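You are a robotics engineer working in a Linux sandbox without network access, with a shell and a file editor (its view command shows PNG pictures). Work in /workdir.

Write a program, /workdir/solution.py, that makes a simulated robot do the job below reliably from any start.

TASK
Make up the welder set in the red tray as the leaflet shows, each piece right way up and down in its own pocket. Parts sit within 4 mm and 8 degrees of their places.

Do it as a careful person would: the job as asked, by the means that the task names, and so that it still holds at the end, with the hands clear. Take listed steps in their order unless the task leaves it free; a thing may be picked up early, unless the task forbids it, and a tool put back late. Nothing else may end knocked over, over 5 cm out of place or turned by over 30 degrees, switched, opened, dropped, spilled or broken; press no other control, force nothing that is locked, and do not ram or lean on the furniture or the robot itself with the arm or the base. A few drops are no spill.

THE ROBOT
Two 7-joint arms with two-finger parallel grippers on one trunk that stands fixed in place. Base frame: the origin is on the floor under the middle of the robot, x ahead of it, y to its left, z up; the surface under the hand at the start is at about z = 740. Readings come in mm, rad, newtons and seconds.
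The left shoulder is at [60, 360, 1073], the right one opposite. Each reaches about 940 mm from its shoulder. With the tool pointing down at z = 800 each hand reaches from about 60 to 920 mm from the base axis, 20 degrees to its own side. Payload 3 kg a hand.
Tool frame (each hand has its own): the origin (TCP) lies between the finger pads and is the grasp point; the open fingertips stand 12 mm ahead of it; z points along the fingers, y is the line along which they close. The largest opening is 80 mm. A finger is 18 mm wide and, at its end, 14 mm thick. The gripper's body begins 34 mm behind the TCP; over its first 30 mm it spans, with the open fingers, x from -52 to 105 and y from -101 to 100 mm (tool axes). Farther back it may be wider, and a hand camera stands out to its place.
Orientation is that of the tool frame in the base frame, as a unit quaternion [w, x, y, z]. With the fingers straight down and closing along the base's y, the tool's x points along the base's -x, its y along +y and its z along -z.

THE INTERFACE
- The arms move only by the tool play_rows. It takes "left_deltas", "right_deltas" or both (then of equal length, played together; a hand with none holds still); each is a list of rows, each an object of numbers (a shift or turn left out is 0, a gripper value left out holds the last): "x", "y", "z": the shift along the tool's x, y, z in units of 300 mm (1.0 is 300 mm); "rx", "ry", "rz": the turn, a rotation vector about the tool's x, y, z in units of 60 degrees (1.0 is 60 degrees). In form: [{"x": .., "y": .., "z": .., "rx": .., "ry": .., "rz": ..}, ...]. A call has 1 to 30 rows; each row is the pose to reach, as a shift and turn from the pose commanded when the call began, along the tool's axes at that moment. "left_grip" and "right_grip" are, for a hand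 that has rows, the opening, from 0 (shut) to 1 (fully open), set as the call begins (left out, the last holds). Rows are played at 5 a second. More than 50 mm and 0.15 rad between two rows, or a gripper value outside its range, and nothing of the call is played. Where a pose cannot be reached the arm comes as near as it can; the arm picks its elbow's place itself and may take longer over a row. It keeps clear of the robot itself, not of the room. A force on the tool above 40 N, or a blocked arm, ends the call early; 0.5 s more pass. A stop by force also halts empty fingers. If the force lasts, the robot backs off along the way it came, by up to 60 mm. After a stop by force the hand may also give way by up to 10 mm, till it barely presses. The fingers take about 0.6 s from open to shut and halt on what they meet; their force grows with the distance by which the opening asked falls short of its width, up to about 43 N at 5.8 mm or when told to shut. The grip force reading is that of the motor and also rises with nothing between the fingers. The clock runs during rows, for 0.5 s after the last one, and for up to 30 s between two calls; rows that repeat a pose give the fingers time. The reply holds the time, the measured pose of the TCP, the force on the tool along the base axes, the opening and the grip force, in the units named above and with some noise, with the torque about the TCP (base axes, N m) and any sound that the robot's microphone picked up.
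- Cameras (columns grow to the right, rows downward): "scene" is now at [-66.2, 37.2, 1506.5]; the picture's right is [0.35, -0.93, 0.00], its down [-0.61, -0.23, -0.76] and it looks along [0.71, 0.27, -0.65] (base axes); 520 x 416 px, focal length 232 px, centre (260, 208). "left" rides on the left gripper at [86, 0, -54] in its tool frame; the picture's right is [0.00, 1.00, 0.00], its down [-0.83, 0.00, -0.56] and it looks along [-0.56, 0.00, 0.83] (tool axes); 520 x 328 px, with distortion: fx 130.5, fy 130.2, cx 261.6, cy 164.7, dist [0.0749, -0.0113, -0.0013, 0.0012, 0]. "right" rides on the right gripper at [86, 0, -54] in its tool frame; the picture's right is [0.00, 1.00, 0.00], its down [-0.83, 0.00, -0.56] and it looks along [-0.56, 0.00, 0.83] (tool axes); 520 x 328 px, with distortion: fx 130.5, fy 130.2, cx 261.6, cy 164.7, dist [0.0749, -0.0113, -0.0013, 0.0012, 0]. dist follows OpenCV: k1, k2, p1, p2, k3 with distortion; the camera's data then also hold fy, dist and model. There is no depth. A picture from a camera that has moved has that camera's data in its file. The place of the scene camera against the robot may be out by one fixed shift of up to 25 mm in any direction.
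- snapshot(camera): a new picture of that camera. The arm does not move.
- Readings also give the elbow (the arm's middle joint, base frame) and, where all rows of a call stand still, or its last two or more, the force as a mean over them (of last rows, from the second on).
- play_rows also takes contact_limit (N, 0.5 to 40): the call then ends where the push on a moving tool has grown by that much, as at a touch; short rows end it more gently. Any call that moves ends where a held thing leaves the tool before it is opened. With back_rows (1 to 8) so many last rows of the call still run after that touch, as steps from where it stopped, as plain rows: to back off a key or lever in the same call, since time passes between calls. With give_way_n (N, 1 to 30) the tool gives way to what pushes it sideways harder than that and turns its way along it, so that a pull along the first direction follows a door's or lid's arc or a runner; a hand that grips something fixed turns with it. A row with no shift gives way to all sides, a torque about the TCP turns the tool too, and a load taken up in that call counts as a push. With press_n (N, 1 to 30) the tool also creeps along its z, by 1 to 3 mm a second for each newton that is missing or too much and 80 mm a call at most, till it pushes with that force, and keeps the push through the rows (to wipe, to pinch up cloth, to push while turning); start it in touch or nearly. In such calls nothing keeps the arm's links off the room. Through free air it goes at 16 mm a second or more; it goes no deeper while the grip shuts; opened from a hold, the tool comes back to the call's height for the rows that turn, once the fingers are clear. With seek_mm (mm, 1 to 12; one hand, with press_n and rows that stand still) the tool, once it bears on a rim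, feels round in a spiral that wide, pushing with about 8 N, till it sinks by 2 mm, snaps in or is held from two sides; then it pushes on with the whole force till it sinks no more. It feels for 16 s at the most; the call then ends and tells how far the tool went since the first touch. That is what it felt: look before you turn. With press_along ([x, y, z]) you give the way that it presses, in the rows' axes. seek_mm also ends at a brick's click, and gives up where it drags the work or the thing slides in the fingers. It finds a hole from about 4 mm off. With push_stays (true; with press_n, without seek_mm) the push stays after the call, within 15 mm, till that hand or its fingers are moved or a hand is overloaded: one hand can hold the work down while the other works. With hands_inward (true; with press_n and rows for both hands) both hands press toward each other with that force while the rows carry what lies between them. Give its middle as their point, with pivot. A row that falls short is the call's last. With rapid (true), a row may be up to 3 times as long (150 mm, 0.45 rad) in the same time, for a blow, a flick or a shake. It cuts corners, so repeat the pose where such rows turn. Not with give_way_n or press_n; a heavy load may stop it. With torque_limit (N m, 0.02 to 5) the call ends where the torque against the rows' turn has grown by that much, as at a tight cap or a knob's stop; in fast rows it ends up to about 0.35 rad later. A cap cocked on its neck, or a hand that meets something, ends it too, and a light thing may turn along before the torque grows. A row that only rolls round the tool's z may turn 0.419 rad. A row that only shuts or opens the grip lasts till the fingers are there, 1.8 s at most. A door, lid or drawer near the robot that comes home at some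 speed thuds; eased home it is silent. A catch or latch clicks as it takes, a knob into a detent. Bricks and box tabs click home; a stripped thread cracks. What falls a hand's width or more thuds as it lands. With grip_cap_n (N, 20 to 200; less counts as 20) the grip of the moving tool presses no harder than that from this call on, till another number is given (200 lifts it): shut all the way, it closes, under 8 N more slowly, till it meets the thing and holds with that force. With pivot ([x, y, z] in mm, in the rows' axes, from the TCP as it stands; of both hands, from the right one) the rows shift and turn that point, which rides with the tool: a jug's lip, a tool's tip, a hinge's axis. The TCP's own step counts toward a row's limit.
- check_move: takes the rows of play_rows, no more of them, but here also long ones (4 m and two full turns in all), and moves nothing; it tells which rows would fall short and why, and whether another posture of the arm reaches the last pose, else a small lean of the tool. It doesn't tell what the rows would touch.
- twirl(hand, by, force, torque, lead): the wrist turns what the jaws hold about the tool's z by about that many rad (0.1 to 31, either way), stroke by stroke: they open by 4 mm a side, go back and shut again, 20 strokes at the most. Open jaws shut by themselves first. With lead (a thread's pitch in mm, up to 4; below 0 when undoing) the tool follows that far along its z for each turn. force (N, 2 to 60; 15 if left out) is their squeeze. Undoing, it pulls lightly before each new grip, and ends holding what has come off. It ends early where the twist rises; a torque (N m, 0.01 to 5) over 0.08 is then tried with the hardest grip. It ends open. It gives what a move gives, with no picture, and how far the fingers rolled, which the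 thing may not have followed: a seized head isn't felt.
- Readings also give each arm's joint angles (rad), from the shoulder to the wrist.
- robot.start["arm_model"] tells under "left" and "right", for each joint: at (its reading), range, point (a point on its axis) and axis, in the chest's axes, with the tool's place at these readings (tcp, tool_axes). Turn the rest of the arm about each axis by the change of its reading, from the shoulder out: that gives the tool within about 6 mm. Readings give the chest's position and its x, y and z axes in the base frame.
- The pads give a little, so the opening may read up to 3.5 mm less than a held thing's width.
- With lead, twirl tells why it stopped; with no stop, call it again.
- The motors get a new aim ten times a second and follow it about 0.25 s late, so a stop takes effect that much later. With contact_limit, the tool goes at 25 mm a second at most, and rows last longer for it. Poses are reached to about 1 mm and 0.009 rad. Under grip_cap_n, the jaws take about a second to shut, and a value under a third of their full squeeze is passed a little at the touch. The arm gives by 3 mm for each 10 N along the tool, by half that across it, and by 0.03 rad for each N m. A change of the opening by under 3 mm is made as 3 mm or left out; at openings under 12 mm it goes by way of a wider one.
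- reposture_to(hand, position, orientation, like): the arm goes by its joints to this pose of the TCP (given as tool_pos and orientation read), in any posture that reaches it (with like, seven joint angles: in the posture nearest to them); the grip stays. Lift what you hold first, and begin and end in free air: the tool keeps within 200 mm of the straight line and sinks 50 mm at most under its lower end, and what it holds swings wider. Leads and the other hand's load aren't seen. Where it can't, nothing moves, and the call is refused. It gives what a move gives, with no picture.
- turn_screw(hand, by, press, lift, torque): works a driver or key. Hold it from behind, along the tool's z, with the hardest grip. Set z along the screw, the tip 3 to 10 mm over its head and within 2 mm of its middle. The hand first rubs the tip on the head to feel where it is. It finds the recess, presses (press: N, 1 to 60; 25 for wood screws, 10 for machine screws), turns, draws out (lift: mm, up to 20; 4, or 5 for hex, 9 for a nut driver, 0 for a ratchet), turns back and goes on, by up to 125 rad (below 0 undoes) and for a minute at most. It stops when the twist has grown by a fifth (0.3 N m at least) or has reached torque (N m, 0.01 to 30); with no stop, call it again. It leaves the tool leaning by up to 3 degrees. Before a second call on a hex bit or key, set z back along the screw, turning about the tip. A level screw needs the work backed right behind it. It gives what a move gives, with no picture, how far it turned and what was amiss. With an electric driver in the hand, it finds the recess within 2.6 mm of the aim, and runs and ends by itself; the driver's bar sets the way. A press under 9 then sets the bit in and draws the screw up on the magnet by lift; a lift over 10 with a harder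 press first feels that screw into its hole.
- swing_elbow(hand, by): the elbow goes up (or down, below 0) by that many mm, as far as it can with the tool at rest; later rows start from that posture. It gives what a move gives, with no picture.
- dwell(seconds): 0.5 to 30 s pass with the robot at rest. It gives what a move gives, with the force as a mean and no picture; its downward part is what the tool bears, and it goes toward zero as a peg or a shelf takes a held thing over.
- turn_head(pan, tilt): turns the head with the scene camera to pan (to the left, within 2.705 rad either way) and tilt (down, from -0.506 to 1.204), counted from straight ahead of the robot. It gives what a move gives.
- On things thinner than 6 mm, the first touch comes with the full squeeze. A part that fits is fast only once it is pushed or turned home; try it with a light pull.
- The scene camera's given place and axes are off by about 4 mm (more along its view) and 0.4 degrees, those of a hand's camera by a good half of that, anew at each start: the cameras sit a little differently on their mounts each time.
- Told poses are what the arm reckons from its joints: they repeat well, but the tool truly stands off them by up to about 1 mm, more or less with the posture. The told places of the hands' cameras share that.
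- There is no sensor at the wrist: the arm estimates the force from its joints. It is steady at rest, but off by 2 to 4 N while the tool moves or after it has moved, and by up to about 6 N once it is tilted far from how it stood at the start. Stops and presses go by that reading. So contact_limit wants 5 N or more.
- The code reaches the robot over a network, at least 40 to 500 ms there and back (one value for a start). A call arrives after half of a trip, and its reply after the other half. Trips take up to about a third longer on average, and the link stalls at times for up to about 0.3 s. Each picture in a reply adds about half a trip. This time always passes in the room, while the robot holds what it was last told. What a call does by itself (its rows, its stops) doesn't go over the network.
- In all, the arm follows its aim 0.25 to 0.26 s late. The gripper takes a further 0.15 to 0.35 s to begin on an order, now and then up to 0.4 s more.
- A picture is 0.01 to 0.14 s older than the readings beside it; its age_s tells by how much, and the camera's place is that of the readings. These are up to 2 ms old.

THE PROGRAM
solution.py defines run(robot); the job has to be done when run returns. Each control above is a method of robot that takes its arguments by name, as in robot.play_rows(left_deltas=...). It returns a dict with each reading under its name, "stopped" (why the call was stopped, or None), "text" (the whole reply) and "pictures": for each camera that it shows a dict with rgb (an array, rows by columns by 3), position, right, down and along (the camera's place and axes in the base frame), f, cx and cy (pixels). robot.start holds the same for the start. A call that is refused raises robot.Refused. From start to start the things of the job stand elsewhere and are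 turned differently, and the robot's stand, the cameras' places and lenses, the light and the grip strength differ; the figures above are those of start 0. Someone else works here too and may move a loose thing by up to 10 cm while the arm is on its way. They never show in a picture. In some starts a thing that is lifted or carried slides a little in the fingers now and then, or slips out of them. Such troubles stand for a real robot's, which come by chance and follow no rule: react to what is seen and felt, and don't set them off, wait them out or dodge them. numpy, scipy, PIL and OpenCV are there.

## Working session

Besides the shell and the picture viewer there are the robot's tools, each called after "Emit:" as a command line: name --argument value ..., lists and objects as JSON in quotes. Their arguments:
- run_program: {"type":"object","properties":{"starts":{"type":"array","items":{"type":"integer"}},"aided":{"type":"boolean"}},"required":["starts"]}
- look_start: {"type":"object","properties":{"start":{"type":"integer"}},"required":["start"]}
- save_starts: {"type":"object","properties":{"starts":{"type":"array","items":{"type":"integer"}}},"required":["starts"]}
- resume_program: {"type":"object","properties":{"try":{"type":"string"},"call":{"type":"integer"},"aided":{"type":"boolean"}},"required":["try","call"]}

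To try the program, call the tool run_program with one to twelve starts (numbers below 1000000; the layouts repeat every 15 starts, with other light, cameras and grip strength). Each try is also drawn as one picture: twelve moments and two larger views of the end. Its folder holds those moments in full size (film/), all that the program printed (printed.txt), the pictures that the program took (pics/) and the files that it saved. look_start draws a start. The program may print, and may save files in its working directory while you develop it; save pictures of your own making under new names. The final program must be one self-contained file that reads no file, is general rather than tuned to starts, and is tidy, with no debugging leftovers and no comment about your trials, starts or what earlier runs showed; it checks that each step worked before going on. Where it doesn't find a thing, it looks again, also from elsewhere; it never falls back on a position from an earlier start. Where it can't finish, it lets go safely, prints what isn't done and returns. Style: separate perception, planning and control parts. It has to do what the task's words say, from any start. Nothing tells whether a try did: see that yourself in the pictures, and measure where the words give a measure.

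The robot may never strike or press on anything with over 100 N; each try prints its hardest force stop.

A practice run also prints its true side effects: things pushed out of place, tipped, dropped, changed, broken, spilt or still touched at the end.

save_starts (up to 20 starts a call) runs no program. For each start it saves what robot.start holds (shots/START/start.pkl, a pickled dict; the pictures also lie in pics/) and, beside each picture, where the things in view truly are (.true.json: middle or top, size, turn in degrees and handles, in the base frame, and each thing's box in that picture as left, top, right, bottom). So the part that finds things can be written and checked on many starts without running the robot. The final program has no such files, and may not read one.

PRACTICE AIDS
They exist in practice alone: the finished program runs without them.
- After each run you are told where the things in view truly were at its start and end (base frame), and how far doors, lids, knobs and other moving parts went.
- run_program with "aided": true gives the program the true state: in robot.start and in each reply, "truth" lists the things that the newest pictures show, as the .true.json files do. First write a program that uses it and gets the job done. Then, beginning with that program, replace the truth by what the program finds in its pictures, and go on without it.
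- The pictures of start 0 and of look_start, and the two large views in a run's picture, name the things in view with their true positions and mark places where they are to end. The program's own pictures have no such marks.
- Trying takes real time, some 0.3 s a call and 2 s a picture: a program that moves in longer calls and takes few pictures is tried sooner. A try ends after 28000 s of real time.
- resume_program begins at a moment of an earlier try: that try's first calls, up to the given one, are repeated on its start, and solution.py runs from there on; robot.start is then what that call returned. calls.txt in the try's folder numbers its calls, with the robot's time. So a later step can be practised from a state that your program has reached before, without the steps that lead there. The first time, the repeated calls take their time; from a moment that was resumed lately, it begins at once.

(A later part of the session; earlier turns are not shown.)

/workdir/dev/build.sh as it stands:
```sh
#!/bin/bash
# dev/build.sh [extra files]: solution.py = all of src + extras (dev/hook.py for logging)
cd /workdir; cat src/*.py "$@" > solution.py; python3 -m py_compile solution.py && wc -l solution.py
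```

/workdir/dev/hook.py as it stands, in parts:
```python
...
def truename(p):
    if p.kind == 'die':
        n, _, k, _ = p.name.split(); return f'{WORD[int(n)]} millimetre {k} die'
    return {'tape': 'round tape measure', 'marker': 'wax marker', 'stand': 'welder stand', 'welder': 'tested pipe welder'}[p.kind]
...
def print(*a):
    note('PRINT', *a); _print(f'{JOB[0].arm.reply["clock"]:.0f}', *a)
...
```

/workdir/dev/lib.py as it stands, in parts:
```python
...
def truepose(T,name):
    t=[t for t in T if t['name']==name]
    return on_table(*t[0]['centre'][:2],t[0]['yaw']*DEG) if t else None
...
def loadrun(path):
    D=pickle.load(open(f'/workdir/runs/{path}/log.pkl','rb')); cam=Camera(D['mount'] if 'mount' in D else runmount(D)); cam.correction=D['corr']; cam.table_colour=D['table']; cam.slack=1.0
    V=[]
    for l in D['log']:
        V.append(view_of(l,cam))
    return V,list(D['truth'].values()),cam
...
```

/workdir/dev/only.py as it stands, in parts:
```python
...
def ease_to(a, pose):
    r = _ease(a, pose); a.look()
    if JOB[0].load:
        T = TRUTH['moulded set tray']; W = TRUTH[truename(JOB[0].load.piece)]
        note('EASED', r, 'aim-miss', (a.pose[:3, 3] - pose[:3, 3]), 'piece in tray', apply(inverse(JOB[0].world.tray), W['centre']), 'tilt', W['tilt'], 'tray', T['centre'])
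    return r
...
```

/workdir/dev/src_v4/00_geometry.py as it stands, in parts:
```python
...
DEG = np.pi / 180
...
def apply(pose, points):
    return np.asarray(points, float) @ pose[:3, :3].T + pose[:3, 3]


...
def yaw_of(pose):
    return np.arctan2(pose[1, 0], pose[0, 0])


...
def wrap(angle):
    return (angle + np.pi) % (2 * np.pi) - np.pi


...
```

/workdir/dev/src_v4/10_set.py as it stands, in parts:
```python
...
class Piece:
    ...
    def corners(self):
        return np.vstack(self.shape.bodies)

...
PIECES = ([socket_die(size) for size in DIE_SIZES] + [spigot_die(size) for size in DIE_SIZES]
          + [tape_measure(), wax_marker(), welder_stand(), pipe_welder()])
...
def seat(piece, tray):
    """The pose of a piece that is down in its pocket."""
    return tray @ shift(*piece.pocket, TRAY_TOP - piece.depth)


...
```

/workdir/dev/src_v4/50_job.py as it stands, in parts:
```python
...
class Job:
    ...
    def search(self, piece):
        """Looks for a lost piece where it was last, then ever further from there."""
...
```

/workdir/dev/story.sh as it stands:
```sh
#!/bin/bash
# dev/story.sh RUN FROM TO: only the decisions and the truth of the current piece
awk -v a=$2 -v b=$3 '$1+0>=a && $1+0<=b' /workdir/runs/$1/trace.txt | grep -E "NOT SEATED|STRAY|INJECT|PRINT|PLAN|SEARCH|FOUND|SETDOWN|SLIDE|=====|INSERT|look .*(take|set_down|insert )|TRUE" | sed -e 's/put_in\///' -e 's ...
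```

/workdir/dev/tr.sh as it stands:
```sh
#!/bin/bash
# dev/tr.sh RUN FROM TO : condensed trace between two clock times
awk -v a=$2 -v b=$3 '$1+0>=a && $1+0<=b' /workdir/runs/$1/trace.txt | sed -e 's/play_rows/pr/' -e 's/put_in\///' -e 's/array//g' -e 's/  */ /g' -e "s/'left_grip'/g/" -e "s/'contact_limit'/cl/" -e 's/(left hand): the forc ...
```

```bash
cd /workdir; python3 - <<'E'
import glob,re,collections
import numpy as np
M=collections.defaultdict(list); seeks=collections.Counter(); 
for f in sorted(glob.glob('runs/030_start*/trace.txt')):
    sc=[]; cur=None
    for l in open(f):
        if '=====' in l: cur=l.split('=====')[1].strip()
        m=re.search(r"fit is_seated \['(.*?)'\] ([\d.]+) (\d+)",l)
        if m: sc.append(float(m[2]))
        m=re.search(r" (NOT SEATED|SEATED) (.*) (\d)$",l)
        if m:
            if sc: M[m[2],m[3],m[1]].append((sc[0],round(sc[0]-max(sc[1:]),2)))
            sc=[]
        if 'seek_mm' in l: seeks[f.split('/')[1][4:],cur]+=1
for k,v in sorted(M.items()):
    v=np.array(v); print(k,len(v),'min score',v[:,0].min(),'min margin',np.sort(v[:,1])[:3])
print(seeks)
E
grep -h "TOUCH" runs/030_start*/trace.txt | wc -l; grep -c "fell short\|swing_elbow" runs/030_start*/trace.txt
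```

```text
('20 mm socket die', '1', 'SEATED') 12 min score 0.71 min margin [0.25 0.3  0.36]
('20 mm socket die', '3', 'SEATED') 12 min score 0.74 min margin [0.43 0.54 0.57]
('20 mm spigot die', '1', 'SEATED') 12 min score 0.57 min margin [0.21 0.28 0.3 ]
('20 mm spigot die', '3', 'SEATED') 12 min score 0.56 min margin [0.25 0.25 0.3 ]
('25 mm socket die', '1', 'SEATED') 12 min score 0.73 min margin [0.34 0.4  0.4 ]
('25 mm socket die', '3', 'SEATED') 12 min score 0.72 min margin [0.46 0.47 0.47]
('25 mm spigot die', '1', 'SEATED') 12 min score 0.8 min margin [0.42 0.45 0.46]
('25 mm spigot die', '3', 'SEATED') 12 min score 0.63 min margin [0.25 0.31 0.35]
('32 mm socket die', '1', 'SEATED') 12 min score 0.76 min margin [0.28 0.31 0.48]
('32 mm socket die', '3', 'SEATED') 12 min score 0.65 min margin [0.33 0.38 0.43]
('32 mm spigot die', '1', 'SEATED') 12 min score 0.7 min margin [0.31 0.46 0.48]
('32 mm spigot die', '3', 'SEATED') 12 min score 0.76 min margin [0.5  0.54 0.54]
('40 mm socket die', '1', 'SEATED') 12 min score 0.76 min margin [0.28 0.35 0.36]
('40 mm socket die', '3', 'SEATED') 12 min score 0.67 min margin [0.18 0.25 0.34]
('40 mm spigot die', '1', 'SEATED') 12 min score 0.68 min margin [0.36 0.36 0.44]
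('40 mm spigot die', '3', 'SEATED') 12 min score 0.71 min margin [0.2  0.52 0.52]
('pipe welder', '1', 'SEATED') 12 min score 0.77 min margin [0.42 0.45 0.46]
('pipe welder', '3', 'SEATED') 12 min score 0.75 min margin [0.31 0.32 0.33]
('tape measure', '1', 'SEATED') 12 min score 0.77 min margin [0.31 0.34 0.35]
('tape measure', '3', 'SEATED') 12 min score 0.8 min margin [0.27 0.29 0.32]
('wax marker', '3', 'SEATED') 24 min score 0.7 min margin [0.1  0.13 0.13]
('welder stand', '3', 'SEATED') 24 min score 0.71 min margin [0.19 0.26 0.28]
Counter({('start77', '32 mm socket die'): 1, ('start77', '20 mm spigot die'): 1, ('start77', '32 mm spigot die'): 1, ('start78', '25 mm spigot die'): 1, ('start79', '20 mm spigot die'): 1, ('start81', '32 mm socket die'): 1, ('start81', '32 mm spigot die'): 1, ('start81', '40 mm spigot die'): 1, ('start81', 'tape measure'): 1, ('start81', 'pipe welder'): 1, ('start82', 'tape measure'): 1, ('start84', '20 mm spigot die'): 1, ('start86', '32 mm socket die'): 1, ('start86', '40 mm spigot die'): 1})
0
runs/030_start75/trace.txt:2
runs/030_start76/trace.txt:0
runs/030_start77/trace.txt:3
runs/030_start78/trace.txt:1
runs/030_start79/trace.txt:0
runs/030_start80/trace.txt:1
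runs/030_start81/trace.txt:7
runs/030_start82/trace.txt:3
runs/030_start83/trace.txt:1
runs/030_start84/trace.txt:1
runs/030_start85/trace.txt:2
runs/030_start86/trace.txt:1
```

View /workdir/runs/030_start81/film.png

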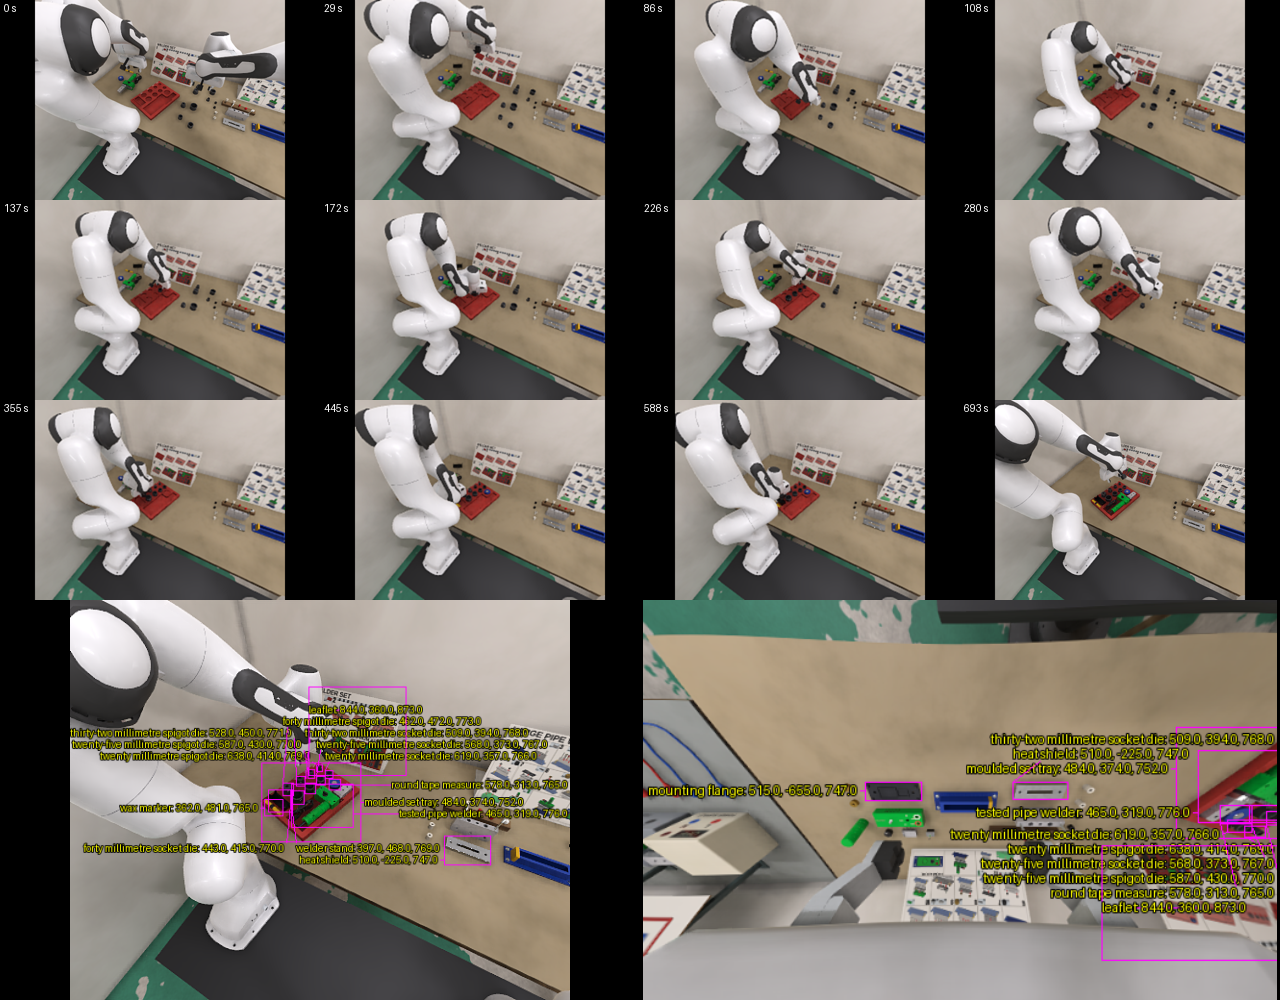

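```bash
cd /workdir/dev; cat > t_end.py <<'E'
from lib import *
for d in sorted(glob.glob(f'/workdir/runs/{sys.argv[1]}_start*')):
    T=pickle.load(open(d+'/log.pkl','rb'))['truth']; tray=truepose(T.values(),'moulded set tray'); out=[]
    for p in PIECES:
        t=T[truename(p)]; s=seat(p,tray); cen=apply(s,(p.corners.min(0)+p.corners.max(0))/2*(p.kind=='welder',p.kind=='welder',1))
        e=np.subtract(t['centre'],cen); yaw=0 if p.is_round else abs(wrap((t['yaw']*DEG-yaw_of(s))*2*np.pi/p.shape.period))*p.shape.period/2/np.pi/DEG
        out.append((np.hypot(*e[:2]),abs(e[2]),t['tilt'],yaw))
    out=np.array(out); print(d.split('/')[-1],'max xy,z,tilt,yaw',out.max(0),[PIECES[i].name for i in out.argmax(0)])
E
python3 t_end.py 030; cd ..; dev/build.sh dev/hook.py dev/inject.py
```

```text
030_start75 max xy,z,tilt,yaw [1.77 0.5  0.   0.  ] ['32 mm socket die', '32 mm socket die', '20 mm socket die', '20 mm socket die']
030_start76 max xy,z,tilt,yaw [1.59 0.5  0.   0.  ] ['25 mm socket die', '32 mm socket die', '20 mm socket die', '20 mm socket die']
030_start77 max xy,z,tilt,yaw [1.53 0.5  0.   0.  ] ['pipe welder', '32 mm socket die', '20 mm socket die', '20 mm socket die']
030_start78 max xy,z,tilt,yaw [1.33 0.5  0.   0.  ] ['32 mm spigot die', '32 mm socket die', '20 mm socket die', '20 mm socket die']
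030_start79 max xy,z,tilt,yaw [1.55 0.5  0.   0.  ] ['welder stand', '32 mm socket die', '20 mm socket die', '20 mm socket die']
030_start80 max xy,z,tilt,yaw [2.26 0.5  0.   1.  ] ['welder stand', '32 mm socket die', '20 mm socket die', 'wax marker']
030_start81 max xy,z,tilt,yaw [1.71 0.5  0.   1.  ] ['20 mm spigot die', '32 mm socket die', '20 mm socket die', 'wax marker']
030_start82 max xy,z,tilt,yaw [1.41 0.5  0.   1.  ] ['pipe welder', '32 mm socket die', '20 mm socket die', 'wax marker']
030_start83 max xy,z,tilt,yaw [1.8 0.5 0.  1. ] ['20 mm spigot die', '32 mm socket die', '20 mm socket die', 'wax marker']
030_start84 max xy,z,tilt,yaw [1.7 0.5 0.  1. ] ['20 mm socket die', '32 mm socket die', '20 mm socket die', 'welder stand']
030_start85 max xy,z,tilt,yaw [1.62 0.5  0.   0.  ] ['welder stand', '32 mm socket die', '20 mm socket die', '20 mm socket die']
030_start86 max xy,z,tilt,yaw [1.52 0.5  0.   1.  ] ['25 mm socket die', '32 mm socket die', '20 mm socket die', 'wax marker']
2189 solution.py
```

Emit:
run_program --starts '[15,18,28,87,89,91]' --aided true

```text
start 15: the program crashed; ended at 2153 s after 986 calls; force stops 0; side effects: none; picture: runs/031_start15/film.png
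truly, at the start (base frame, mm): moulded set tray middle [610.0, 371.0, 752.0], turned -89.0 degrees; twenty millimetre socket die middle [726.0, -5.0, 754.0], turned 95.0 degrees; twenty millimetre spigot die middle [435.0, 377.0, 755.0], turned -40.0 degrees; twenty-five millimetre socket die middle [528.0, 54.0, 755.0], turned -78.0 degrees; twenty-five millimetre spigot die middle [817.0, 91.0, 756.0], turned 130.0 degrees; thirty-two millimetre socket die middle [666.0, 155.0, 756.0], turned -28.0 degrees; thirty-two millimetre spigot die middle [433.0, 227.0, 757.0], turned -45.0 degrees; forty millimetre socket die middle [447.0, 108.0, 758.0], turned -118.0 degrees; forty millimetre spigot die middle [499.0, -17.0, 759.0], turned 162.0 degrees; tested pipe welder middle [743.0, 669.0, 768.0], turned -1.0 degrees; welder stand middle [456.0, 745.0, 759.0], turned -58.0 degrees; wax marker middle [785.0, 796.0, 748.0], turned -86.0 degrees; round tape measure middle [350.0, 475.0, 751.0], turned -47.0 degrees; ceramic spacer middle [552.0, -95.0, 752.0], turned -90.0 degrees; ceramic spacer middle [500.0, -95.0, 752.0], turned -90.0 degrees; short spacer middle [605.0, -80.0, 747.0], turned -90.0 degrees
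truly, at the end (base frame, mm): moulded set tray middle [608.0, 370.0, 752.0], turned -90.0 degrees; twenty millimetre socket die middle [580.0, 504.0, 766.0], turned 91.0 degrees; twenty millimetre spigot die middle [520.0, 503.0, 769.0], turned -46.0 degrees; twenty-five millimetre socket die middle [580.0, 450.0, 767.0], turned -65.0 degrees; twenty-five millimetre spigot die middle [521.0, 449.0, 770.0], turned 134.0 degrees; thirty-two millimetre socket die middle [581.0, 388.0, 768.0], turned -31.0 degrees; thirty-two millimetre spigot die middle [520.0, 387.0, 771.0], turned -50.0 degrees; forty millimetre socket die middle [582.0, 317.0, 770.0], turned -120.0 degrees; forty millimetre spigot die middle [521.0, 317.0, 773.0], turned 166.0 degrees; tested pipe welder middle [668.0, 370.0, 776.0], turned -89.0 degrees; welder stand middle [546.0, 257.0, 769.0], turned 91.0 degrees; wax marker middle [549.0, 221.0, 765.0], turned -90.0 degrees; round tape measure middle [636.0, 478.0, 765.0], turned -39.0 degrees; leaflet middle [859.0, 373.0, 873.0], turned -88.0 degrees; mounting flange middle [515.0, -655.0, 747.0], turned -90.0 degrees; heat shield middle [510.0, -225.0, 747.0], turned -90.0 degrees
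247 32 mm socket die: it has slid in the fingers.
441 25 mm spigot die: something has been moved.
492 25 mm spigot die: something has been moved.
545 25 mm spigot die: something has been moved.
688 32 mm spigot die: something has been moved.
1174 welder stand: the fingers did not shut on it.
1249 welder stand: the fingers did not shut on it.
1334 welder stand: the fingers did not shut on it.
1406 welder stand: the fingers did not shut on it.
1490 welder stand: the fingers did not shut on it.
1662 welder stand: it does not go into its pocket.
1725 welder stand: it does not go into its pocket.
1797 welder stand: it does not go into its pocket.
1861 welder stand: it does not go into its pocket.
2153 The welder set is made up.
Traceback (most recent call last):
  File "solution.py", line 2189, in run
    raise SystemError('development build with deliberate drops')
SystemError: development build with deliberate drops

start 18: the program crashed; ended at 1566 s after 600 calls; force stops 0; side effects: none; picture: runs/031_start18/film.png
truly, at the start (base frame, mm): moulded set tray middle [616.0, 384.0, 752.0], turned -84.0 degrees; twenty millimetre socket die middle [624.0, 127.0, 754.0], turned 46.0 degrees; twenty millimetre spigot die middle [770.0, 7.0, 755.0], turned 81.0 degrees; twenty-five millimetre socket die middle [435.0, 144.0, 755.0], turned 53.0 degrees; twenty-five millimetre spigot die middle [687.0, 117.0, 756.0], turned -83.0 degrees; thirty-two millimetre socket die middle [679.0, 42.0, 756.0], turned -166.0 degrees; thirty-two millimetre spigot die middle [347.0, 116.0, 757.0], turned 76.0 degrees; forty millimetre socket die middle [517.0, 94.0, 758.0], turned -157.0 degrees; forty millimetre spigot die middle [541.0, -17.0, 759.0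], turned 48.0 degrees; tested pipe welder middle [620.0, 630.0, 768.0], turned 0.0 degrees; welder stand middle [570.0, 756.0, 759.0], turned -18.0 degrees; wax marker middle [657.0, 859.0, 748.0], turned -76.0 degrees; round tape measure middle [403.0, 485.0, 751.0], turned 62.0 degrees; ceramic spacer middle [500.0, -95.0, 752.0], turned -90.0 degrees; ceramic spacer middle [552.0, -95.0, 752.0], turned -90.0 degrees; short spacer middle [605.0, -80.0, 747.0], turned -90.0 degrees
truly, at the end (base frame, mm): moulded set tray middle [616.0, 384.0, 752.0], turned -84.0 degrees; twenty millimetre socket die middle [575.0, 514.0, 766.0], turned 46.0 degrees; twenty millimetre spigot die middle [515.0, 509.0, 769.0], turned -65.0 degrees; twenty-five millimetre socket die middle [581.0, 460.0, 767.0], turned 65.0 degrees; twenty-five millimetre spigot die middle [521.0, 456.0, 770.0], turned -80.0 degrees; thirty-two millimetre socket die middle [587.0, 399.0, 768.0], turned -21.0 degrees; thirty-two millimetre spigot die middle [527.0, 393.0, 771.0], turned 81.0 degrees; forty millimetre socket die middle [594.0, 330.0, 770.0], turned -143.0 degrees; forty millimetre spigot die middle [535.0, 324.0, 773.0], turned 47.0 degrees; tested pipe welder middle [674.0, 390.0, 776.0], turned -84.0 degrees; welder stand middle [567.0, 266.0, 769.0], turned -84.0 degrees; wax marker middle [571.0, 230.0, 765.0], turned -85.0 degrees; round tape measure middle [632.0, 496.0, 765.0], turned 58.0 degrees; leaflet middle [877.0, 377.0, 873.0], turned -91.0 degrees; mounting flange middle [515.0, -655.0, 747.0], turned -90.0 degrees; heat shield middle [510.0, -225.0, 747.0], turned -90.0 degrees
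144 25 mm socket die: it slipped out of the fingers.
503 40 mm socket die: it has slid in the fingers.
649 20 mm spigot die: it slipped out of the fingers.
824 20 mm spigot die: it has slid in the fingers.
948 32 mm spigot die: it slipped out of the fingers.
1088 wax marker: something has been moved.
1346 welder stand: it has slid in the fingers.
1565 The welder set is made up.
Traceback (most recent call last):
  File "solution.py", line 2189, in run
    raise SystemError('development build with deliberate drops')
SystemError: development build with deliberate drops

start 28: the program crashed; ended at 1282 s after 584 calls; force stops 0; side effects: none; picture: runs/031_start28/film.png
truly, at the start (base frame, mm): moulded set tray middle [555.0, 380.0, 752.0], turned -86.0 degrees; twenty millimetre socket die middle [719.0, -38.0, 754.0], turned -110.0 degrees; twenty millimetre spigot die middle [329.0, 269.0, 755.0], turned 1.0 degrees; twenty-five millimetre socket die middle [678.0, 150.0, 755.0], turned -149.0 degrees; twenty-five millimetre spigot die middle [599.0, -27.0, 756.0], turned -67.0 degrees; thirty-two millimetre socket die middle [653.0, 46.0, 756.0], turned 163.0 degrees; thirty-two millimetre spigot die middle [448.0, 63.0, 757.0], turned -127.0 degrees; forty millimetre socket die middle [443.0, -24.0, 758.0], turned -87.0 degrees; forty millimetre spigot die middle [527.0, 93.0, 759.0], turned 41.0 degrees; tested pipe welder middle [620.0, 630.0, 768.0], turned 0.0 degrees; welder stand middle [533.0, 798.0, 759.0], turned 163.0 degrees; wax marker middle [666.0, 768.0, 748.0], turned 36.0 degrees; round tape measure middle [401.0, 647.0, 751.0], turned 126.0 degrees; ceramic spacer middle [552.0, -95.0, 752.0], turned -90.0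 degrees; short spacer middle [605.0, -80.0, 747.0], turned -90.0 degrees; ceramic spacer middle [500.0, -95.0, 752.0], turned -90.0 degrees
truly, at the end (base frame, mm): moulded set tray middle [555.0, 380.0, 752.0], turned -85.0 degrees; twenty millimetre socket die middle [518.0, 512.0, 766.0], turned -38.0 degrees; twenty millimetre spigot die middle [457.0, 507.0, 769.0], turned 2.0 degrees; twenty-five millimetre socket die middle [523.0, 458.0, 767.0], turned -146.0 degrees; twenty-five millimetre spigot die middle [463.0, 454.0, 770.0], turned -79.0 degrees; thirty-two millimetre socket die middle [528.0, 396.0, 768.0], turned 155.0 degrees; thirty-two millimetre spigot die middle [468.0, 391.0, 771.0], turned -138.0 degrees; forty millimetre socket die middle [533.0, 326.0, 770.0], turned -134.0 degrees; forty millimetre spigot die middle [474.0, 322.0, 773.0], turned 27.0 degrees; tested pipe welder middle [614.0, 385.0, 776.0], turned -85.0 degrees; welder stand middle [503.0, 264.0, 769.0], turned 95.0 degrees; wax marker middle [506.0, 227.0, 765.0], turned 95.0 degrees; round tape measure middle [575.0, 490.0, 765.0], turned 132.0 degrees; leaflet middle [879.0, 343.0, 873.0], turned -90.0 degrees; mounting flange middle [515.0, -655.0, 747.0], turned -90.0 degrees; heat shield middle [510.0, -225.0, 747.0], turned -90.0 degrees
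516 40 mm socket die: something has been moved.
1141 welder stand: it has slid in the fingers.
1148 welder stand: it slipped out of the fingers.
1282 The welder set is made up.
Traceback (most recent call last):
  File "solution.py", line 2189, in run
    raise SystemError('development build with deliberate drops')
SystemError: development build with deliberate drops

start 87: the program crashed; ended at 1248 s after 536 calls; force stops 0; side effects: none; picture: runs/031_start87/film.png
truly, at the start (base frame, mm): moulded set tray middle [620.0, 366.0, 752.0], turned -93.0 degrees; twenty millimetre socket die middle [806.0, 70.0, 754.0], turned -109.0 degrees; twenty millimetre spigot die middle [423.0, 186.0, 755.0], turned 167.0 degrees; twenty-five millimetre socket die middle [452.0, 16.0, 755.0], turned -80.0 degrees; twenty-five millimetre spigot die middle [694.0, 2.0, 756.0], turned 69.0 degrees; thirty-two millimetre socket die middle [316.0, 279.0, 756.0], turned -125.0 degrees; thirty-two millimetre spigot die middle [481.0, 156.0, 757.0], turned 11.0 degrees; forty millimetre socket die middle [702.0, 113.0, 758.0], turned 46.0 degrees; forty millimetre spigot die middle [597.0, 104.0, 759.0], turned 41.0 degrees; tested pipe welder middle [599.0, 640.0, 768.0], turned 1.0 degrees; welder stand middle [672.0, 866.0, 759.0], turned -93.0 degrees; wax marker middle [774.0, 798.0, 748.0], turned -147.0 degrees; round tape measure middle [607.0, 788.0, 751.0], turned 32.0 degrees; ceramic spacer middle [500.0, -95.0, 752.0], turned -90.0 degrees; ceramic spacer middle [552.0, -95.0, 752.0], turned -90.0 degrees; short spacer middle [605.0, -80.0, 747.0], turned -90.0 degrees
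truly, at the end (base frame, mm): moulded set tray middle [621.0, 365.0, 752.0], turned -93.0 degrees; twenty millimetre socket die middle [601.0, 501.0, 766.0], turned -92.0 degrees; twenty millimetre spigot die middle [541.0, 504.0, 769.0], turned 161.0 degrees; twenty-five millimetre socket die middle [598.0, 447.0, 767.0], turned -86.0 degrees; twenty-five millimetre spigot die middle [538.0, 450.0, 770.0], turned -140.0 degrees; thirty-two millimetre socket die middle [596.0, 385.0, 768.0], turned -180.0 degrees; thirty-two millimetre spigot die middle [535.0, 389.0, 771.0], turned 27.0 degrees; forty millimetre socket die middle [592.0, 315.0, 770.0], turned 53.0 degrees; forty millimetre spigot die middle [531.0, 318.0, 773.0], turned 35.0 degrees; tested pipe welder middle [680.0, 363.0, 776.0], turned -93.0 degrees; welder stand middle [555.0, 257.0, 769.0], turned -93.0 degrees; wax marker middle [552.0, 219.0, 765.0], turned -93.0 degrees; round tape measure middle [655.0, 473.0, 765.0], turned 31.0 degrees; leaflet middle [874.0, 380.0, 873.0], turned -91.0 degrees; mounting flange middle [515.0, -655.0, 747.0], turned -90.0 degrees; heat shield middle [510.0, -225.0, 747.0], turned -90.0 degrees
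362 25 mm spigot die: the fingers did not shut on it.
1054 welder stand: it slipped out of the fingers.
1248 The welder set is made up.
Traceback (most recent call last):
  File "solution.py", line 2189, in run
    raise SystemError('development build with deliberate drops')
SystemError: development build with deliberate drops

start 89: the program crashed; ended at 1624 s after 653 calls; force stops 0; side effects: none; picture: runs/031_start89/film.png
truly, at the start (base frame, mm): moulded set tray middle [577.0, 388.0, 752.0], turned -91.0 degrees; twenty millimetre socket die middle [660.0, 89.0, 754.0], turned 72.0 degrees; twenty millimetre spigot die middle [710.0, 9.0, 755.0], turned 107.0 degrees; twenty-five millimetre socket die middle [585.0, 135.0, 755.0], turned -76.0 degrees; twenty-five millimetre spigot die middle [516.0, 187.0, 756.0], turned 74.0 degrees; thirty-two millimetre socket die middle [809.0, 56.0, 756.0], turned 10.0 degrees; thirty-two millimetre spigot die middle [631.0, 25.0, 757.0], turned 76.0 degrees; forty millimetre socket die middle [328.0, 331.0, 758.0], turned 49.0 degrees; forty millimetre spigot die middle [734.0, 96.0, 759.0], turned -87.0 degrees; tested pipe welder middle [731.0, 684.0, 768.0], turned 177.0 degrees; welder stand middle [827.0, 785.0, 759.0], turned -89.0 degrees; wax marker middle [563.0, 785.0, 748.0], turned 75.0 degrees; round tape measure middle [397.0, 709.0, 751.0], turned 142.0 degrees; ceramic spacer middle [500.0, -95.0, 752.0], turned -90.0 degrees; ceramic spacer middle [552.0, -95.0, 752.0], turned -90.0 degrees; short spacer middle [605.0, -80.0, 747.0], turned -90.0 degrees
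truly, at the end (base frame, mm): moulded set tray middle [576.0, 390.0, 752.0], turned -91.0 degrees; twenty millimetre socket die middle [551.0, 523.0, 766.0], turned 120.0 degrees; twenty millimetre spigot die middle [490.0, 524.0, 769.0], turned 107.0 degrees; twenty-five millimetre socket die middle [550.0, 469.0, 767.0], turned -68.0 degrees; twenty-five millimetre spigot die middle [490.0, 470.0, 770.0], turned 77.0 degrees; thirty-two millimetre socket die middle [549.0, 407.0, 768.0], turned 36.0 degrees; thirty-two millimetre spigot die middle [489.0, 409.0, 771.0], turned 77.0 degrees; forty millimetre socket die middle [548.0, 337.0, 770.0], turned 14.0 degrees; forty millimetre spigot die middle [488.0, 338.0, 773.0], turned -83.0 degrees; tested pipe welder middle [635.0, 390.0, 776.0], turned -90.0 degrees; welder stand middle [514.0, 278.0, 769.0], turned -90.0 degrees; wax marker middle [514.0, 242.0, 765.0], turned -91.0 degrees; round tape measure middle [605.0, 498.0, 765.0], turned 106.0 degrees; leaflet middle [849.0, 372.0, 873.0], turned -84.0 degrees; mounting flange middle [515.0, -655.0, 747.0], turned -90.0 degrees; heat shield middle [510.0, -225.0, 747.0], turned -90.0 degrees
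271 25 mm socket die: something has been moved.
944 tape measure: it has slid in the fingers.
1624 The welder set is made up.
Traceback (most recent call last):
  File "solution.py", line 2189, in run
    raise SystemError('development build with deliberate drops')
SystemError: development build with deliberate drops

start 91: the program crashed; ended at 1192 s after 536 calls; force stops 0; side effects: none; picture: runs/031_start91/film.png
truly, at the start (base frame, mm): moulded set tray middle [627.0, 384.0, 752.0], turned -88.0 degrees; twenty millimetre socket die middle [385.0, 115.0, 754.0], turned -64.0 degrees; twenty millimetre spigot die middle [682.0, 157.0, 755.0], turned 177.0 degrees; twenty-five millimetre socket die middle [414.0, 505.0, 755.0], turned -95.0 degrees; twenty-five millimetre spigot die middle [753.0, 109.0, 756.0], turned -71.0 degrees; thirty-two millimetre socket die middle [425.0, 326.0, 756.0], turned -114.0 degrees; thirty-two millimetre spigot die middle [594.0, 94.0, 757.0], turned 169.0 degrees; forty millimetre socket die middle [380.0, 241.0, 758.0], turned -68.0 degrees; forty millimetre spigot die middle [879.0, 110.0, 759.0], turned -114.0 degrees; tested pipe welder middle [615.0, 663.0, 768.0], turned 1.0 degrees; welder stand middle [627.0, 820.0, 759.0], turned -165.0 degrees; wax marker middle [454.0, 884.0, 748.0], turned 71.0 degrees; round tape measure middle [315.0, 543.0, 751.0], turned -56.0 degrees; ceramic spacer middle [500.0, -45.0, 752.0], turned -90.0 degrees; ceramic spacer middle [552.0, -45.0, 752.0], turned -90.0 degrees; short spacer middle [605.0, -30.0, 747.0], turned -90.0 degrees
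truly, at the end (base frame, mm): moulded set tray middle [627.0, 384.0, 752.0], turned -88.0 degrees; twenty millimetre socket die middle [596.0, 517.0, 766.0], turned -63.0 degrees; twenty millimetre spigot die middle [535.0, 516.0, 769.0], turned 180.0 degrees; twenty-five millimetre socket die middle [597.0, 464.0, 767.0], turned -94.0 degrees; twenty-five millimetre spigot die middle [537.0, 461.0, 770.0], turned -73.0 degrees; thirty-two millimetre socket die middle [600.0, 402.0, 768.0], turned -110.0 degrees; thirty-two millimetre spigot die middle [540.0, 400.0, 771.0], turned 173.0 degrees; forty millimetre socket die middle [602.0, 332.0, 770.0], turned -62.0 degrees; forty millimetre spigot die middle [542.0, 330.0, 773.0], turned -100.0 degrees; tested pipe welder middle [687.0, 386.0, 776.0], turned -88.0 degrees; welder stand middle [570.0, 270.0, 769.0], turned 92.0 degrees; wax marker middle [572.0, 233.0, 765.0], turned 92.0 degrees; round tape measure middle [652.0, 493.0, 765.0], turned -46.0 degrees; leaflet middle [878.0, 426.0, 873.0], turned -89.0 degrees; mounting flange middle [515.0, -605.0, 747.0], turned -90.0 degrees
510 40 mm spigot die: it slipped out of the fingers.
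878 welder stand: the fingers did not shut on it.
958 welder stand: the fingers did not shut on it.
1098 welder stand: it has slid in the fingers.
1192 The welder set is made up.
Traceback (most recent call last):
  File "solution.py", line 2189, in run
    raise SystemError('development build with deliberate drops')
SystemError: development build with deliberate drops
```

```bash
cd /workdir; (cd dev; python3 t_end.py 031); dev/story.sh 031_start15 1050 1990 170
```

```text
031_start15 max xy,z,tilt,yaw [3.  0.5 0.  1. ] ['wax marker', '32 mm socket die', '20 mm socket die', 'welder stand']
031_start18 max xy,z,tilt,yaw [1.76 0.5  0.   1.  ] ['tape measure', '32 mm socket die', '20 mm socket die', 'wax marker']
031_start28 max xy,z,tilt,yaw [2.5 0.5 0.  0. ] ['25 mm spigot die', '32 mm socket die', '20 mm socket die', '20 mm socket die']
031_start87 max xy,z,tilt,yaw [1.88 0.5  0.   0.  ] ['welder stand', '32 mm socket die', '20 mm socket die', '20 mm socket die']
031_start89 max xy,z,tilt,yaw [  2.59   0.5  135.     1.  ] ['wax marker', '32 mm socket die', 'wax marker', 'welder stand']
031_start91 max xy,z,tilt,yaw [1.76 0.5  0.   0.  ] ['wax marker', '32 mm socket die', '20 mm socket die', '20 mm socket die']
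 1051.1 STRAY welder stand 6 views 0.58/519 [549. 255.7 780.7] tilt 106 TRUE ([549, 257, 781], 103)
 1051.1 PLAN welder stand 4.6 False [552.5 257.5 797.5 -6.1 15.8 8.7] open 44
 1079.6 look 148 take/check_piece ([549, 257, 781], -63, 103
 1084.8 look 149 take ([548, 255, 781], -67, 106
 1084.8 SETDOWN [544.9 108.4 759.2] tilt 90 drop -21.1
 1089.1 look 150 set_down/check_load ([539, 89, 820], -111, 90
 1098.3 SEARCH welder stand [545.5 108.4 759.5]
 1115.3 NOT SEATED welder stand 3
 1115.3 STRAY welder stand 3 views 0.71/315 [540.1 87.5 759. ] tilt 89 TRUE ([539, 89, 760], 90)
 1137.9 STRAY welder stand 6 views 0.76/623 [540. 87.6 759.1] tilt 90 TRUE ([539, 89, 760], 90)
 1137.9 PLAN welder stand 16.4 False [528.3 96.3 772.9 -4.5 21.7 -12.8] open 47
 1167.5 look 157 take/check_piece ([539, 89, 760], 75, 90
 1173.8 PRINT welder stand: the fingers did not shut on it.
 1173.8 SEARCH welder stand [528.3 96.3 772.9]
 1191.9 NOT SEATED welder stand 3
 1191.9 STRAY welder stand 3 views 0.81/317 [538.5 74.1 759.1] tilt 91 TRUE ([538, 75, 760], 90)
 1214.4 STRAY welder stand 6 views 0.81/629 [538.4 74. 759.1] tilt 91 TRUE ([538, 75, 760], 90)
 1214.4 PLAN welder stand 18.7 False [525.2 80.9 773. -4.2 22.8 -13. ] open 44
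 1242.1 look 164 take/check_piece ([538, 75, 760], 83, 90
 1248.8 PRINT welder stand: the fingers did not shut on it.
 1248.8 SEARCH welder stand [525.2 80.9 773. ]
 1266.8 NOT SEATED welder stand 3
 1266.8 STRAY welder stand 3 views 0.79/321 [539. 59.9 759.2] tilt 90 TRUE ([539, 61, 760], 90)
 1289.8 STRAY welder stand 6 views 0.80/631 [539. 59.9 759.2] tilt 91 TRUE ([539, 61, 760], 90)
 1289.8 PLAN welder stand 16.4 False [ 513.7 66.2 773.2 -189.6 -23.2 0.1] open 47
 1327.3 look 171 take/check_piece ([539, 61, 760], 88, 90
 1333.5 PRINT welder stand: the fingers did not shut on it.
 1333.5 SEARCH welder stand [513.7 66.2 773.2]
 1350.2 NOT SEATED welder stand 3
 1350.2 STRAY welder stand 3 views 0.78/311 [535.3 43. 759.4] tilt 90 TRUE ([535, 44, 760], 90)
 1372.3 STRAY welder stand 6 views 0.80/619 [535.3 43. 759.3] tilt 90 TRUE ([535, 44, 760], 90)
 1372.3 PLAN welder stand 18.2 False [ 560.3 44. 773.3 -180.4 -22.7 10.4] open 47
 1399.2 look 178 take/check_piece ([535, 44, 760], 80, 90
 1405.7 PRINT welder stand: the fingers did not shut on it.
 1405.7 SEARCH welder stand [560.3 44. 773.3]
 1422.7 NOT SEATED welder stand 3
 1422.7 STRAY welder stand 3 views 0.85/312 [534.8 26.9 759.3] tilt 91 TRUE ([534, 28, 760], 90)
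 1445.1 STRAY welder stand 6 views 0.82/618 [534.9 26.8 759.3] tilt 91 TRUE ([534, 28, 760], 90)
 1445.1 PLAN welder stand 18.1 False [521.4 31.8 773.3 1.5 23.6 -7.8] open 44
 1483.5 look 185 take/check_piece ([534, 28, 760], 90, 90
 1489.5 PRINT welder stand: the fingers did not shut on it.
 1489.5 SEARCH welder stand [521.4 31.8 773.3]
 1507 NOT SEATED welder stand 3
 1507 STRAY welder stand 3 views 0.82/326 [536. 11.3 759.2] tilt 91 TRUE ([535, 12, 760], 90)
 1529.1 STRAY welder stand 6 views 0.81/638 [536. 11.3 759. ] tilt 91 TRUE ([535, 12, 760], 90)
 1529.1 PLAN welder stand 20.7 False [538.8 18.4 777.5 36.9 22.5 20.5] open 55
 1554.7 look 192 take/check_piece ([535, 12, 760], 93, 90
 1559.6 look 193 take ([544, 2, 766], 122, 67
 1559.6 SETDOWN [417. 41.1 751.3] tilt 37 drop 2.6
 1567.3 look 194 set_down/check_load ([416, 28, 829], 101, 14
 1574.7 SEARCH welder stand [416.7 40.7 743.8]
 1592.2 NOT SEATED welder stand 3
 1592.2 STRAY welder stand 3 views 0.79/282 [418.6 23.6 758.4] tilt 0 TRUE ([418, 25, 759], 0)
 1592.2 PLAN welder stand 0 True [ 418.6 23.6 767.9 -170.9 -0. -0. ] open 62
 1604.5 look 198 take/check_piece ([418, 25, 759], 99, 0
 1609.5 look 199 take ([418, 24, 759], 99, 0
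 1609.5 INSERT drop 9.5 cost 5.7
 1662.1 PRINT welder stand: it does not go into its pocket.
 1662.1 SETDOWN [420. 120. 739.4] tilt 0 drop -13.4
 1666.2 look 205 set_down/check_load ([420, 119, 810], 105, 2
 1673.9 look 206 set_down ([419, 119, 759], 105, 0
 1673.9 PLAN welder stand 0 True [ 419.5 118.8 767.9 -165.1 0. 0. ] open 62
 1678.2 look 207 take/check_piece ([419, 119, 759], 105, 0
 1683.7 look 208 take ([420, 118, 759], 105, 0
 1683.7 INSERT drop 8.3 cost 5.2
 1725.1 PRINT welder stand: it does not go into its pocket.
 1725.1 SETDOWN [420. 120. 739.4] tilt 0 drop -14.5
 1729.2 look 214 set_down/check_load ([420, 119, 810], 105, 3
 1737 look 215 set_down ([420, 119, 759], 105, 0
 1737 PLAN welder stand 0 True [ 419.8 118.1 767.9 -165. 0. 0. ] open 62
 1740.3 look 216 take/check_piece ([420, 119, 759], 105, 0
 1745.8 look 217 take ([420, 118, 759], 105, 0
 1745.8 INSERT drop 9.2 cost 5.6
 1796.9 PRINT welder stand: it does not go into its pocket.
 1796.9 SETDOWN [420. 120. 739.4] tilt 0 drop -13.8
 1801 look 223 set_down/check_load ([421, 119, 811], 106, 1
 1808.9 look 224 set_down ([421, 119, 759], 106, 0
 1808.9 PLAN welder stand 0 True [ 421.1 118.6 767.9 -164.4 0. 0. ] open 62
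 1812.1 look 225 take/check_piece ([421, 119, 759], 106, 0
 1817.7 look 226 take ([421, 119, 759], 106, 0
 1817.7 INSERT drop 8.3 cost 5.2
 1861.1 PRINT welder stand: it does not go into its pocket.
 1861.1 SETDOWN [420. 120. 739.4] tilt 0 drop -14.3
 1865.1 look 232 set_down/check_load ([420, 120, 811], 105, 3
 1872.9 look 233 set_down ([420, 119, 759], 105, 0
 1872.9 ===== pipe welder
 1872.9 PLAN pipe welder 2.4 True [709.7 654. 780.9 89.4 0. 0. ] open 80
 1886.8 look 234 take/check_piece ([743, 669, 768], -1, 0
 1892.7 look 235 take ([744, 669, 768], 0, 0
 1903.3 INJECT pipe welder short by 47 height 55
 1904.5 PRINT pipe welder: INJECTED drop.
 1904.5 SEARCH pipe welder [676.3 405.5 795.4]
 1920.8 NOT SEATED pipe welder 3
 1920.8 STRAY pipe welder 3 views 0.77/640 [675.9 413.5 795.4] tilt 10 TRUE ([676, 415, 795], 10)
 1938.7 STRAY pipe welder 6 views 0.75/1116 [675.9 413.7 795.2] tilt 10 TRUE ([676, 415, 795], 10)
 1938.7 PLAN pipe welder 3.9 False [665.3 445.4 813.7 -1.9 9. 4.4] open 80
 1951.5 look 242 take/check_piece ([676, 415, 795], -92, 10
 1957.2 look 243 take ([675, 414, 795], -92, 10
 1957.2 SETDOWN [660. 690. 739.4] tilt 0 drop -26
 1962.6 look 244 set_down/check_load ([660, 691, 841], -89, 0
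 1971.6 look 245 set_down ([660, 691, 768], -90, 0
 1971.6 PLAN pipe welder 2 True [647.7 722.9 780.9 0.5 0. 0. ] open 80
 1973.7 look 246 take/check_piece ([660, 691, 768], -90, 0
 1979.5 look 247 take ([660, 690, 768], -90, 0
 1979.5 INSERT drop 0.8 cost 0.1
```

```bash
cd /workdir/dev; python3 - <<'E'
from lib import *
for r in sorted(glob.glob('/workdir/runs/03[01]_start*')):
    D=pickle.load(open(r+'/log.pkl','rb')); last={}
    for i,l in enumerate(D['log']):
        for t in l['truth'] or []:
            if t['name'] in [truename(p) for p in PIECES]+['moulded set tray']: continue
            k=t['name']; 
            if k=='leaflet' and k in last and (np.linalg.norm(np.subtract(t['centre'],last[k][0]['centre']))>2 or abs(t['yaw']-last[k][0]['yaw'])>1): print(r[-11:],k,last[k][1],last[k][0]['centre'],last[k][0]['yaw'],'->',l['clock'],t['centre'],t['yaw'])
            last[k]=t,l['clock']
E
```

```text
(no output)
```

```bash
cd /workdir; dev/tr.sh 031_start15 1809 1862 150 | grep -v "fit " | sed 's/ M \[[^]]*\]//; s/ J \[.*\] / /' | cut -c1-150; dev/story.sh 031_start15 1985 2200 150
```

```text
 1810.5 pr 2 {g: 0.775} [420.8 118.5 808.9] [-164.4 0.2 -0.1] F [-1.0, 0.7, 0.5] o 61.5 
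 1812.1 look 225 take/check_piece ([421.0, 119.0, 759.0], 106.0, 0, 'in tool', ([ 0.5, -0.6, 49.9]))
 1812.1 pr 2 {} [420.9 118.5 809. ] [-164.4 0.2 -0.1] F [-0.9, 0.7, 0.5] o 61.5 
 1813.3 pr 9 {cl: 8} [421. 118.6 768.1] [-164.4 0.2 -0.3] F [-1.5, 0.2, 1.0] o 61.5 
 1815.8 pr 1 {g: 0.0} [420.9 118.5 768.2] [-164.4 0.1 -0.1] F [-1.6, 0.0, 1.0] o 39.3 
 1817.7 look 226 take ([421.0, 119.0, 759.0], 106.0, 0, 'in tool', ([ 0.3, -0.5, 9.2]))
 1817.7 INSERT drop 8.3 cost 5.2
 1817.7 pr 4 {} [421.1 118.9 817.1] [-164.4 0.1 -0.1] F [-0.8, 0.2, -2.3] o 39.3 
 1819.7 pr 10 {} [550.1 255.7 816.6] [-179.7 0.3 -0.5] F [0.1, 1.9, -1.9] o 39.3 
 1822.4 look 227 insert/check_load ([550.0, 256.0, 807.0], 90.0, 0, 'in tool', ([-0. , -0.4, 9.6]))
 1822.4 pr 4 {cl: 8} [548.9 254.9 800.1] [-179.5 0.3 -0.5] F [-1.2, 0.8, -1.2] o 39.3 
 1824.2 look 228 insert/check_load ([549.0, 255.0, 791.0], 90.0, 0, 'in tool', ([ 0.2, -0.2, 9.1]))
 1824.2 pr 3 {} [549.1 255.3 799.2] [-179.3 0.4 5.5] F [-1.6, 1.2, -1.5] o 39.3 
 1825.8 pr 4 {cl: 6} [549.6 255.7 796.2] [-179.4 0.5 5. ] F [-1.0, 1.3, -1.6] o 39.3 stopped
 1827.5 dwell 0 {'seconds': 0.5} [548.4 255.9 795.7] [-179.4 0.5 5. ] F [-0.7, 1.0, -1.3] o 39.3 J [ 0. 0.4 0.2 2.4 -0.3 0.2 -2
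 1828.6 pr 2 {cl: 6} [548.5 256.2 795.4] [-179.4 0.3 5.6] F [-0.9, 1.0, -0.6] o 39.3 stopped i
 1829.8 dwell 0 {'seconds': 0.5} [548.6 256.2 795.5] [-179.4 0.3 5.6] F [-0.8, 1.0, -0.7] o 39.3 J [ 0. 0.4 0.1 2.4 -0.3 0.2 -2.
 1830.9 pr 2 {} [548.2 256.4 799.9] [-179.5 0.4 5.6] F [-0.7, 1.2, -0.6] o 39.3 
 1832.0 look 229 insert/check_load ([549.0, 256.0, 790.0], 91.0, 3, 'in tool', ([-0.2, 0.3, 9.9]))
 1832.0 pr 2 {} [549.1 255.3 799.8] [-178.9 0.3 5.6] F [-0.8, 1.4, -1.2] o 39.3 
 1833.4 pr 4 {cl: 6} [549.4 255.4 794.8] [-179. 0.3 5.6] F [-1.8, 1.3, -1.7] o 39.3 stopped i
 1835.0 dwell 0 {'seconds': 0.5} [549.5 255.5 795. ] [-178.9 0.3 5.6] F [-1.7, 1.2, -1.6] o 39.3 J [ 0. 0.4 0.1 2.4 -0.3 0.2 -
 1836.1 pr 2 {cl: 6} [549.2 255.4 794.5] [-179.4 0.5 5.2] F [-1.9, 0.8, -1.1] o 39.3 stopped i
 1837.7 dwell 0 {'seconds': 0.5} [549.2 255.2 794.2] [-179.4 0.6 5.2] F [-1.6, 0.5, 0.2] o 39.3 J [ 0. 0.4 0.2 2.4 -0.3 0.2 -2.
 1838.9 pr 2 {cl: 6} [546. 255.2 794.4] [-179.4 0.6 5.4] F [2.7, 0.0, 0.2] o 39.3 
 1839.9 pr 2 {cl: 6} [546.1 255.3 794.4] [-179.2 0.6 5.4] F [4.9, -0.7, 3.7] o 39.3 
 1841.0 pr 2 {} [542.5 256. 797.7] [-179.1 0.2 5.3] F [-0.8, 0.4, -2.4] o 39.3 
 1842.0 look 230 insert/check_load ([543.0, 256.0, 788.0], 91.0, 2, 'in tool', ([-0.4, -0. , 9.7]))
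 1842.0 pr 2 {} [550. 254.8 800.4] [-179.2 0.2 5.4] F [-1.2, 1.2, -1.5] o 39.3 
 1843.5 pr 4 {cl: 6} [550.5 254.6 794.2] [-179.2 0.2 5.3] F [-0.9, 1.2, -0.5] o 39.3 stopped
 1845.2 dwell 0 {'seconds': 0.5} [550.5 254.6 794.1] [-179.2 0.2 5.3] F [-1.1, 1.3, 0.2] o 39.3 J [ 0. 0.4 0.1 2.4 -0.3 0.2 -2
 1846.3 pr 2 {cl: 6} [545.6 254.2 794.1] [-179.2 0.2 5.3] F [-0.6, 1.2, -0.5] o 39.3 
 1847.4 pr 3 {cl: 6} [546.2 253.9 792.7] [-179.7 0.2 2.3] F [0.7, 2.0, 0.2] o 39.3 stopped in
 1848.7 dwell 0 {'seconds': 0.5} [546.1 254.7 792.8] [-179.7 0. 1.9] F [0.1, 1.0, -0.8] o 39.3 J [-0. 0.4 0.2 2.4 -0.3 0.3 -2.
 1849.8 pr 3 {cl: 6} [546.4 254.7 792.6] [-179.5 0.2 1. ] F [0.7, 1.5, 0.6] o 39.3 stopped in 
 1851.0 dwell 0 {'seconds': 0.5} [545.8 254.5 793.1] [-179.4 0. 0.5] F [0.3, 1.9, 0.4] o 39.3 J [-0. 0.4 0.2 2.4 -0.2 0.4 -2.7]
 1852.1 pr 2 {} [545.8 254.5 800.7] [-179.4 0. 0.3] F [-0.5, 0.9, -1.5] o 39.3 
 1853.2 look 231 insert/check_load ([546.0, 255.0, 791.0], 91.0, 1, 'in tool', ([ 0.1, -0.5, 9.7]))
 1853.2 pr 3 {} [545.3 256.5 799. ] [-179.2 0.3 4.8] F [-0.5, 1.5, -1.3] o 39.3 
 1854.8 pr 4 {cl: 6} [546.6 256.5 794.9] [-179.2 0.4 4.5] F [-1.1, 1.2, -1.1] o 39.3 stopped 
 1856.5 dwell 0 {'seconds': 0.5} [546.3 256.7 795.5] [-179.2 0.1 4.9] F [-0.9, 1.5, -1.6] o 39.3 J [ 0. 0.4 0.2 2.4 -0.3 0.2 -2.
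 1857.6 pr 2 {cl: 6} [546.4 257.2 794.3] [-179.2 0.6 5. ] F [-1.2, 1.1, 0.1] o 39.3 stopped i
 1858.9 dwell 0 {'seconds': 0.5} [546.3 257. 794.8] [-179.2 0.4 5.4] F [-1.1, 0.3, -1.6] o 39.3 J [ 0. 0.4 0.2 2.4 -0.3 0.2 -2.
 1860.0 pr 2 {} [546.3 257.6 802. ] [-179.2 0.4 5.4] F [-0.2, 0.3, -1.3] o 39.3 
 1861.1 PRINT welder stand: it does not go into its pocket.
 1861.1 SETDOWN [420. 120. 739.4] tilt 0 drop -14.3
 1861.1 pr 2 {} [546.3 257.1 820.9] [-179.2 0.3 5.4] F [-0.5, 0.8, -2.1] o 39.3 
 2011.3 ===== welder stand
 2011.3 PLAN welder stand 0 True [ 420.2 117.9 767.9 -164.6 0. 0. ] open 62
 2019.6 look 254 take/check_piece ([420, 119, 759], 105, 0
 2025.1 look 255 take ([420, 119, 759], 105, 0
 2025.1 INSERT drop 8.9 cost 5.5
 2152.9 PRINT The welder set is made up.
```

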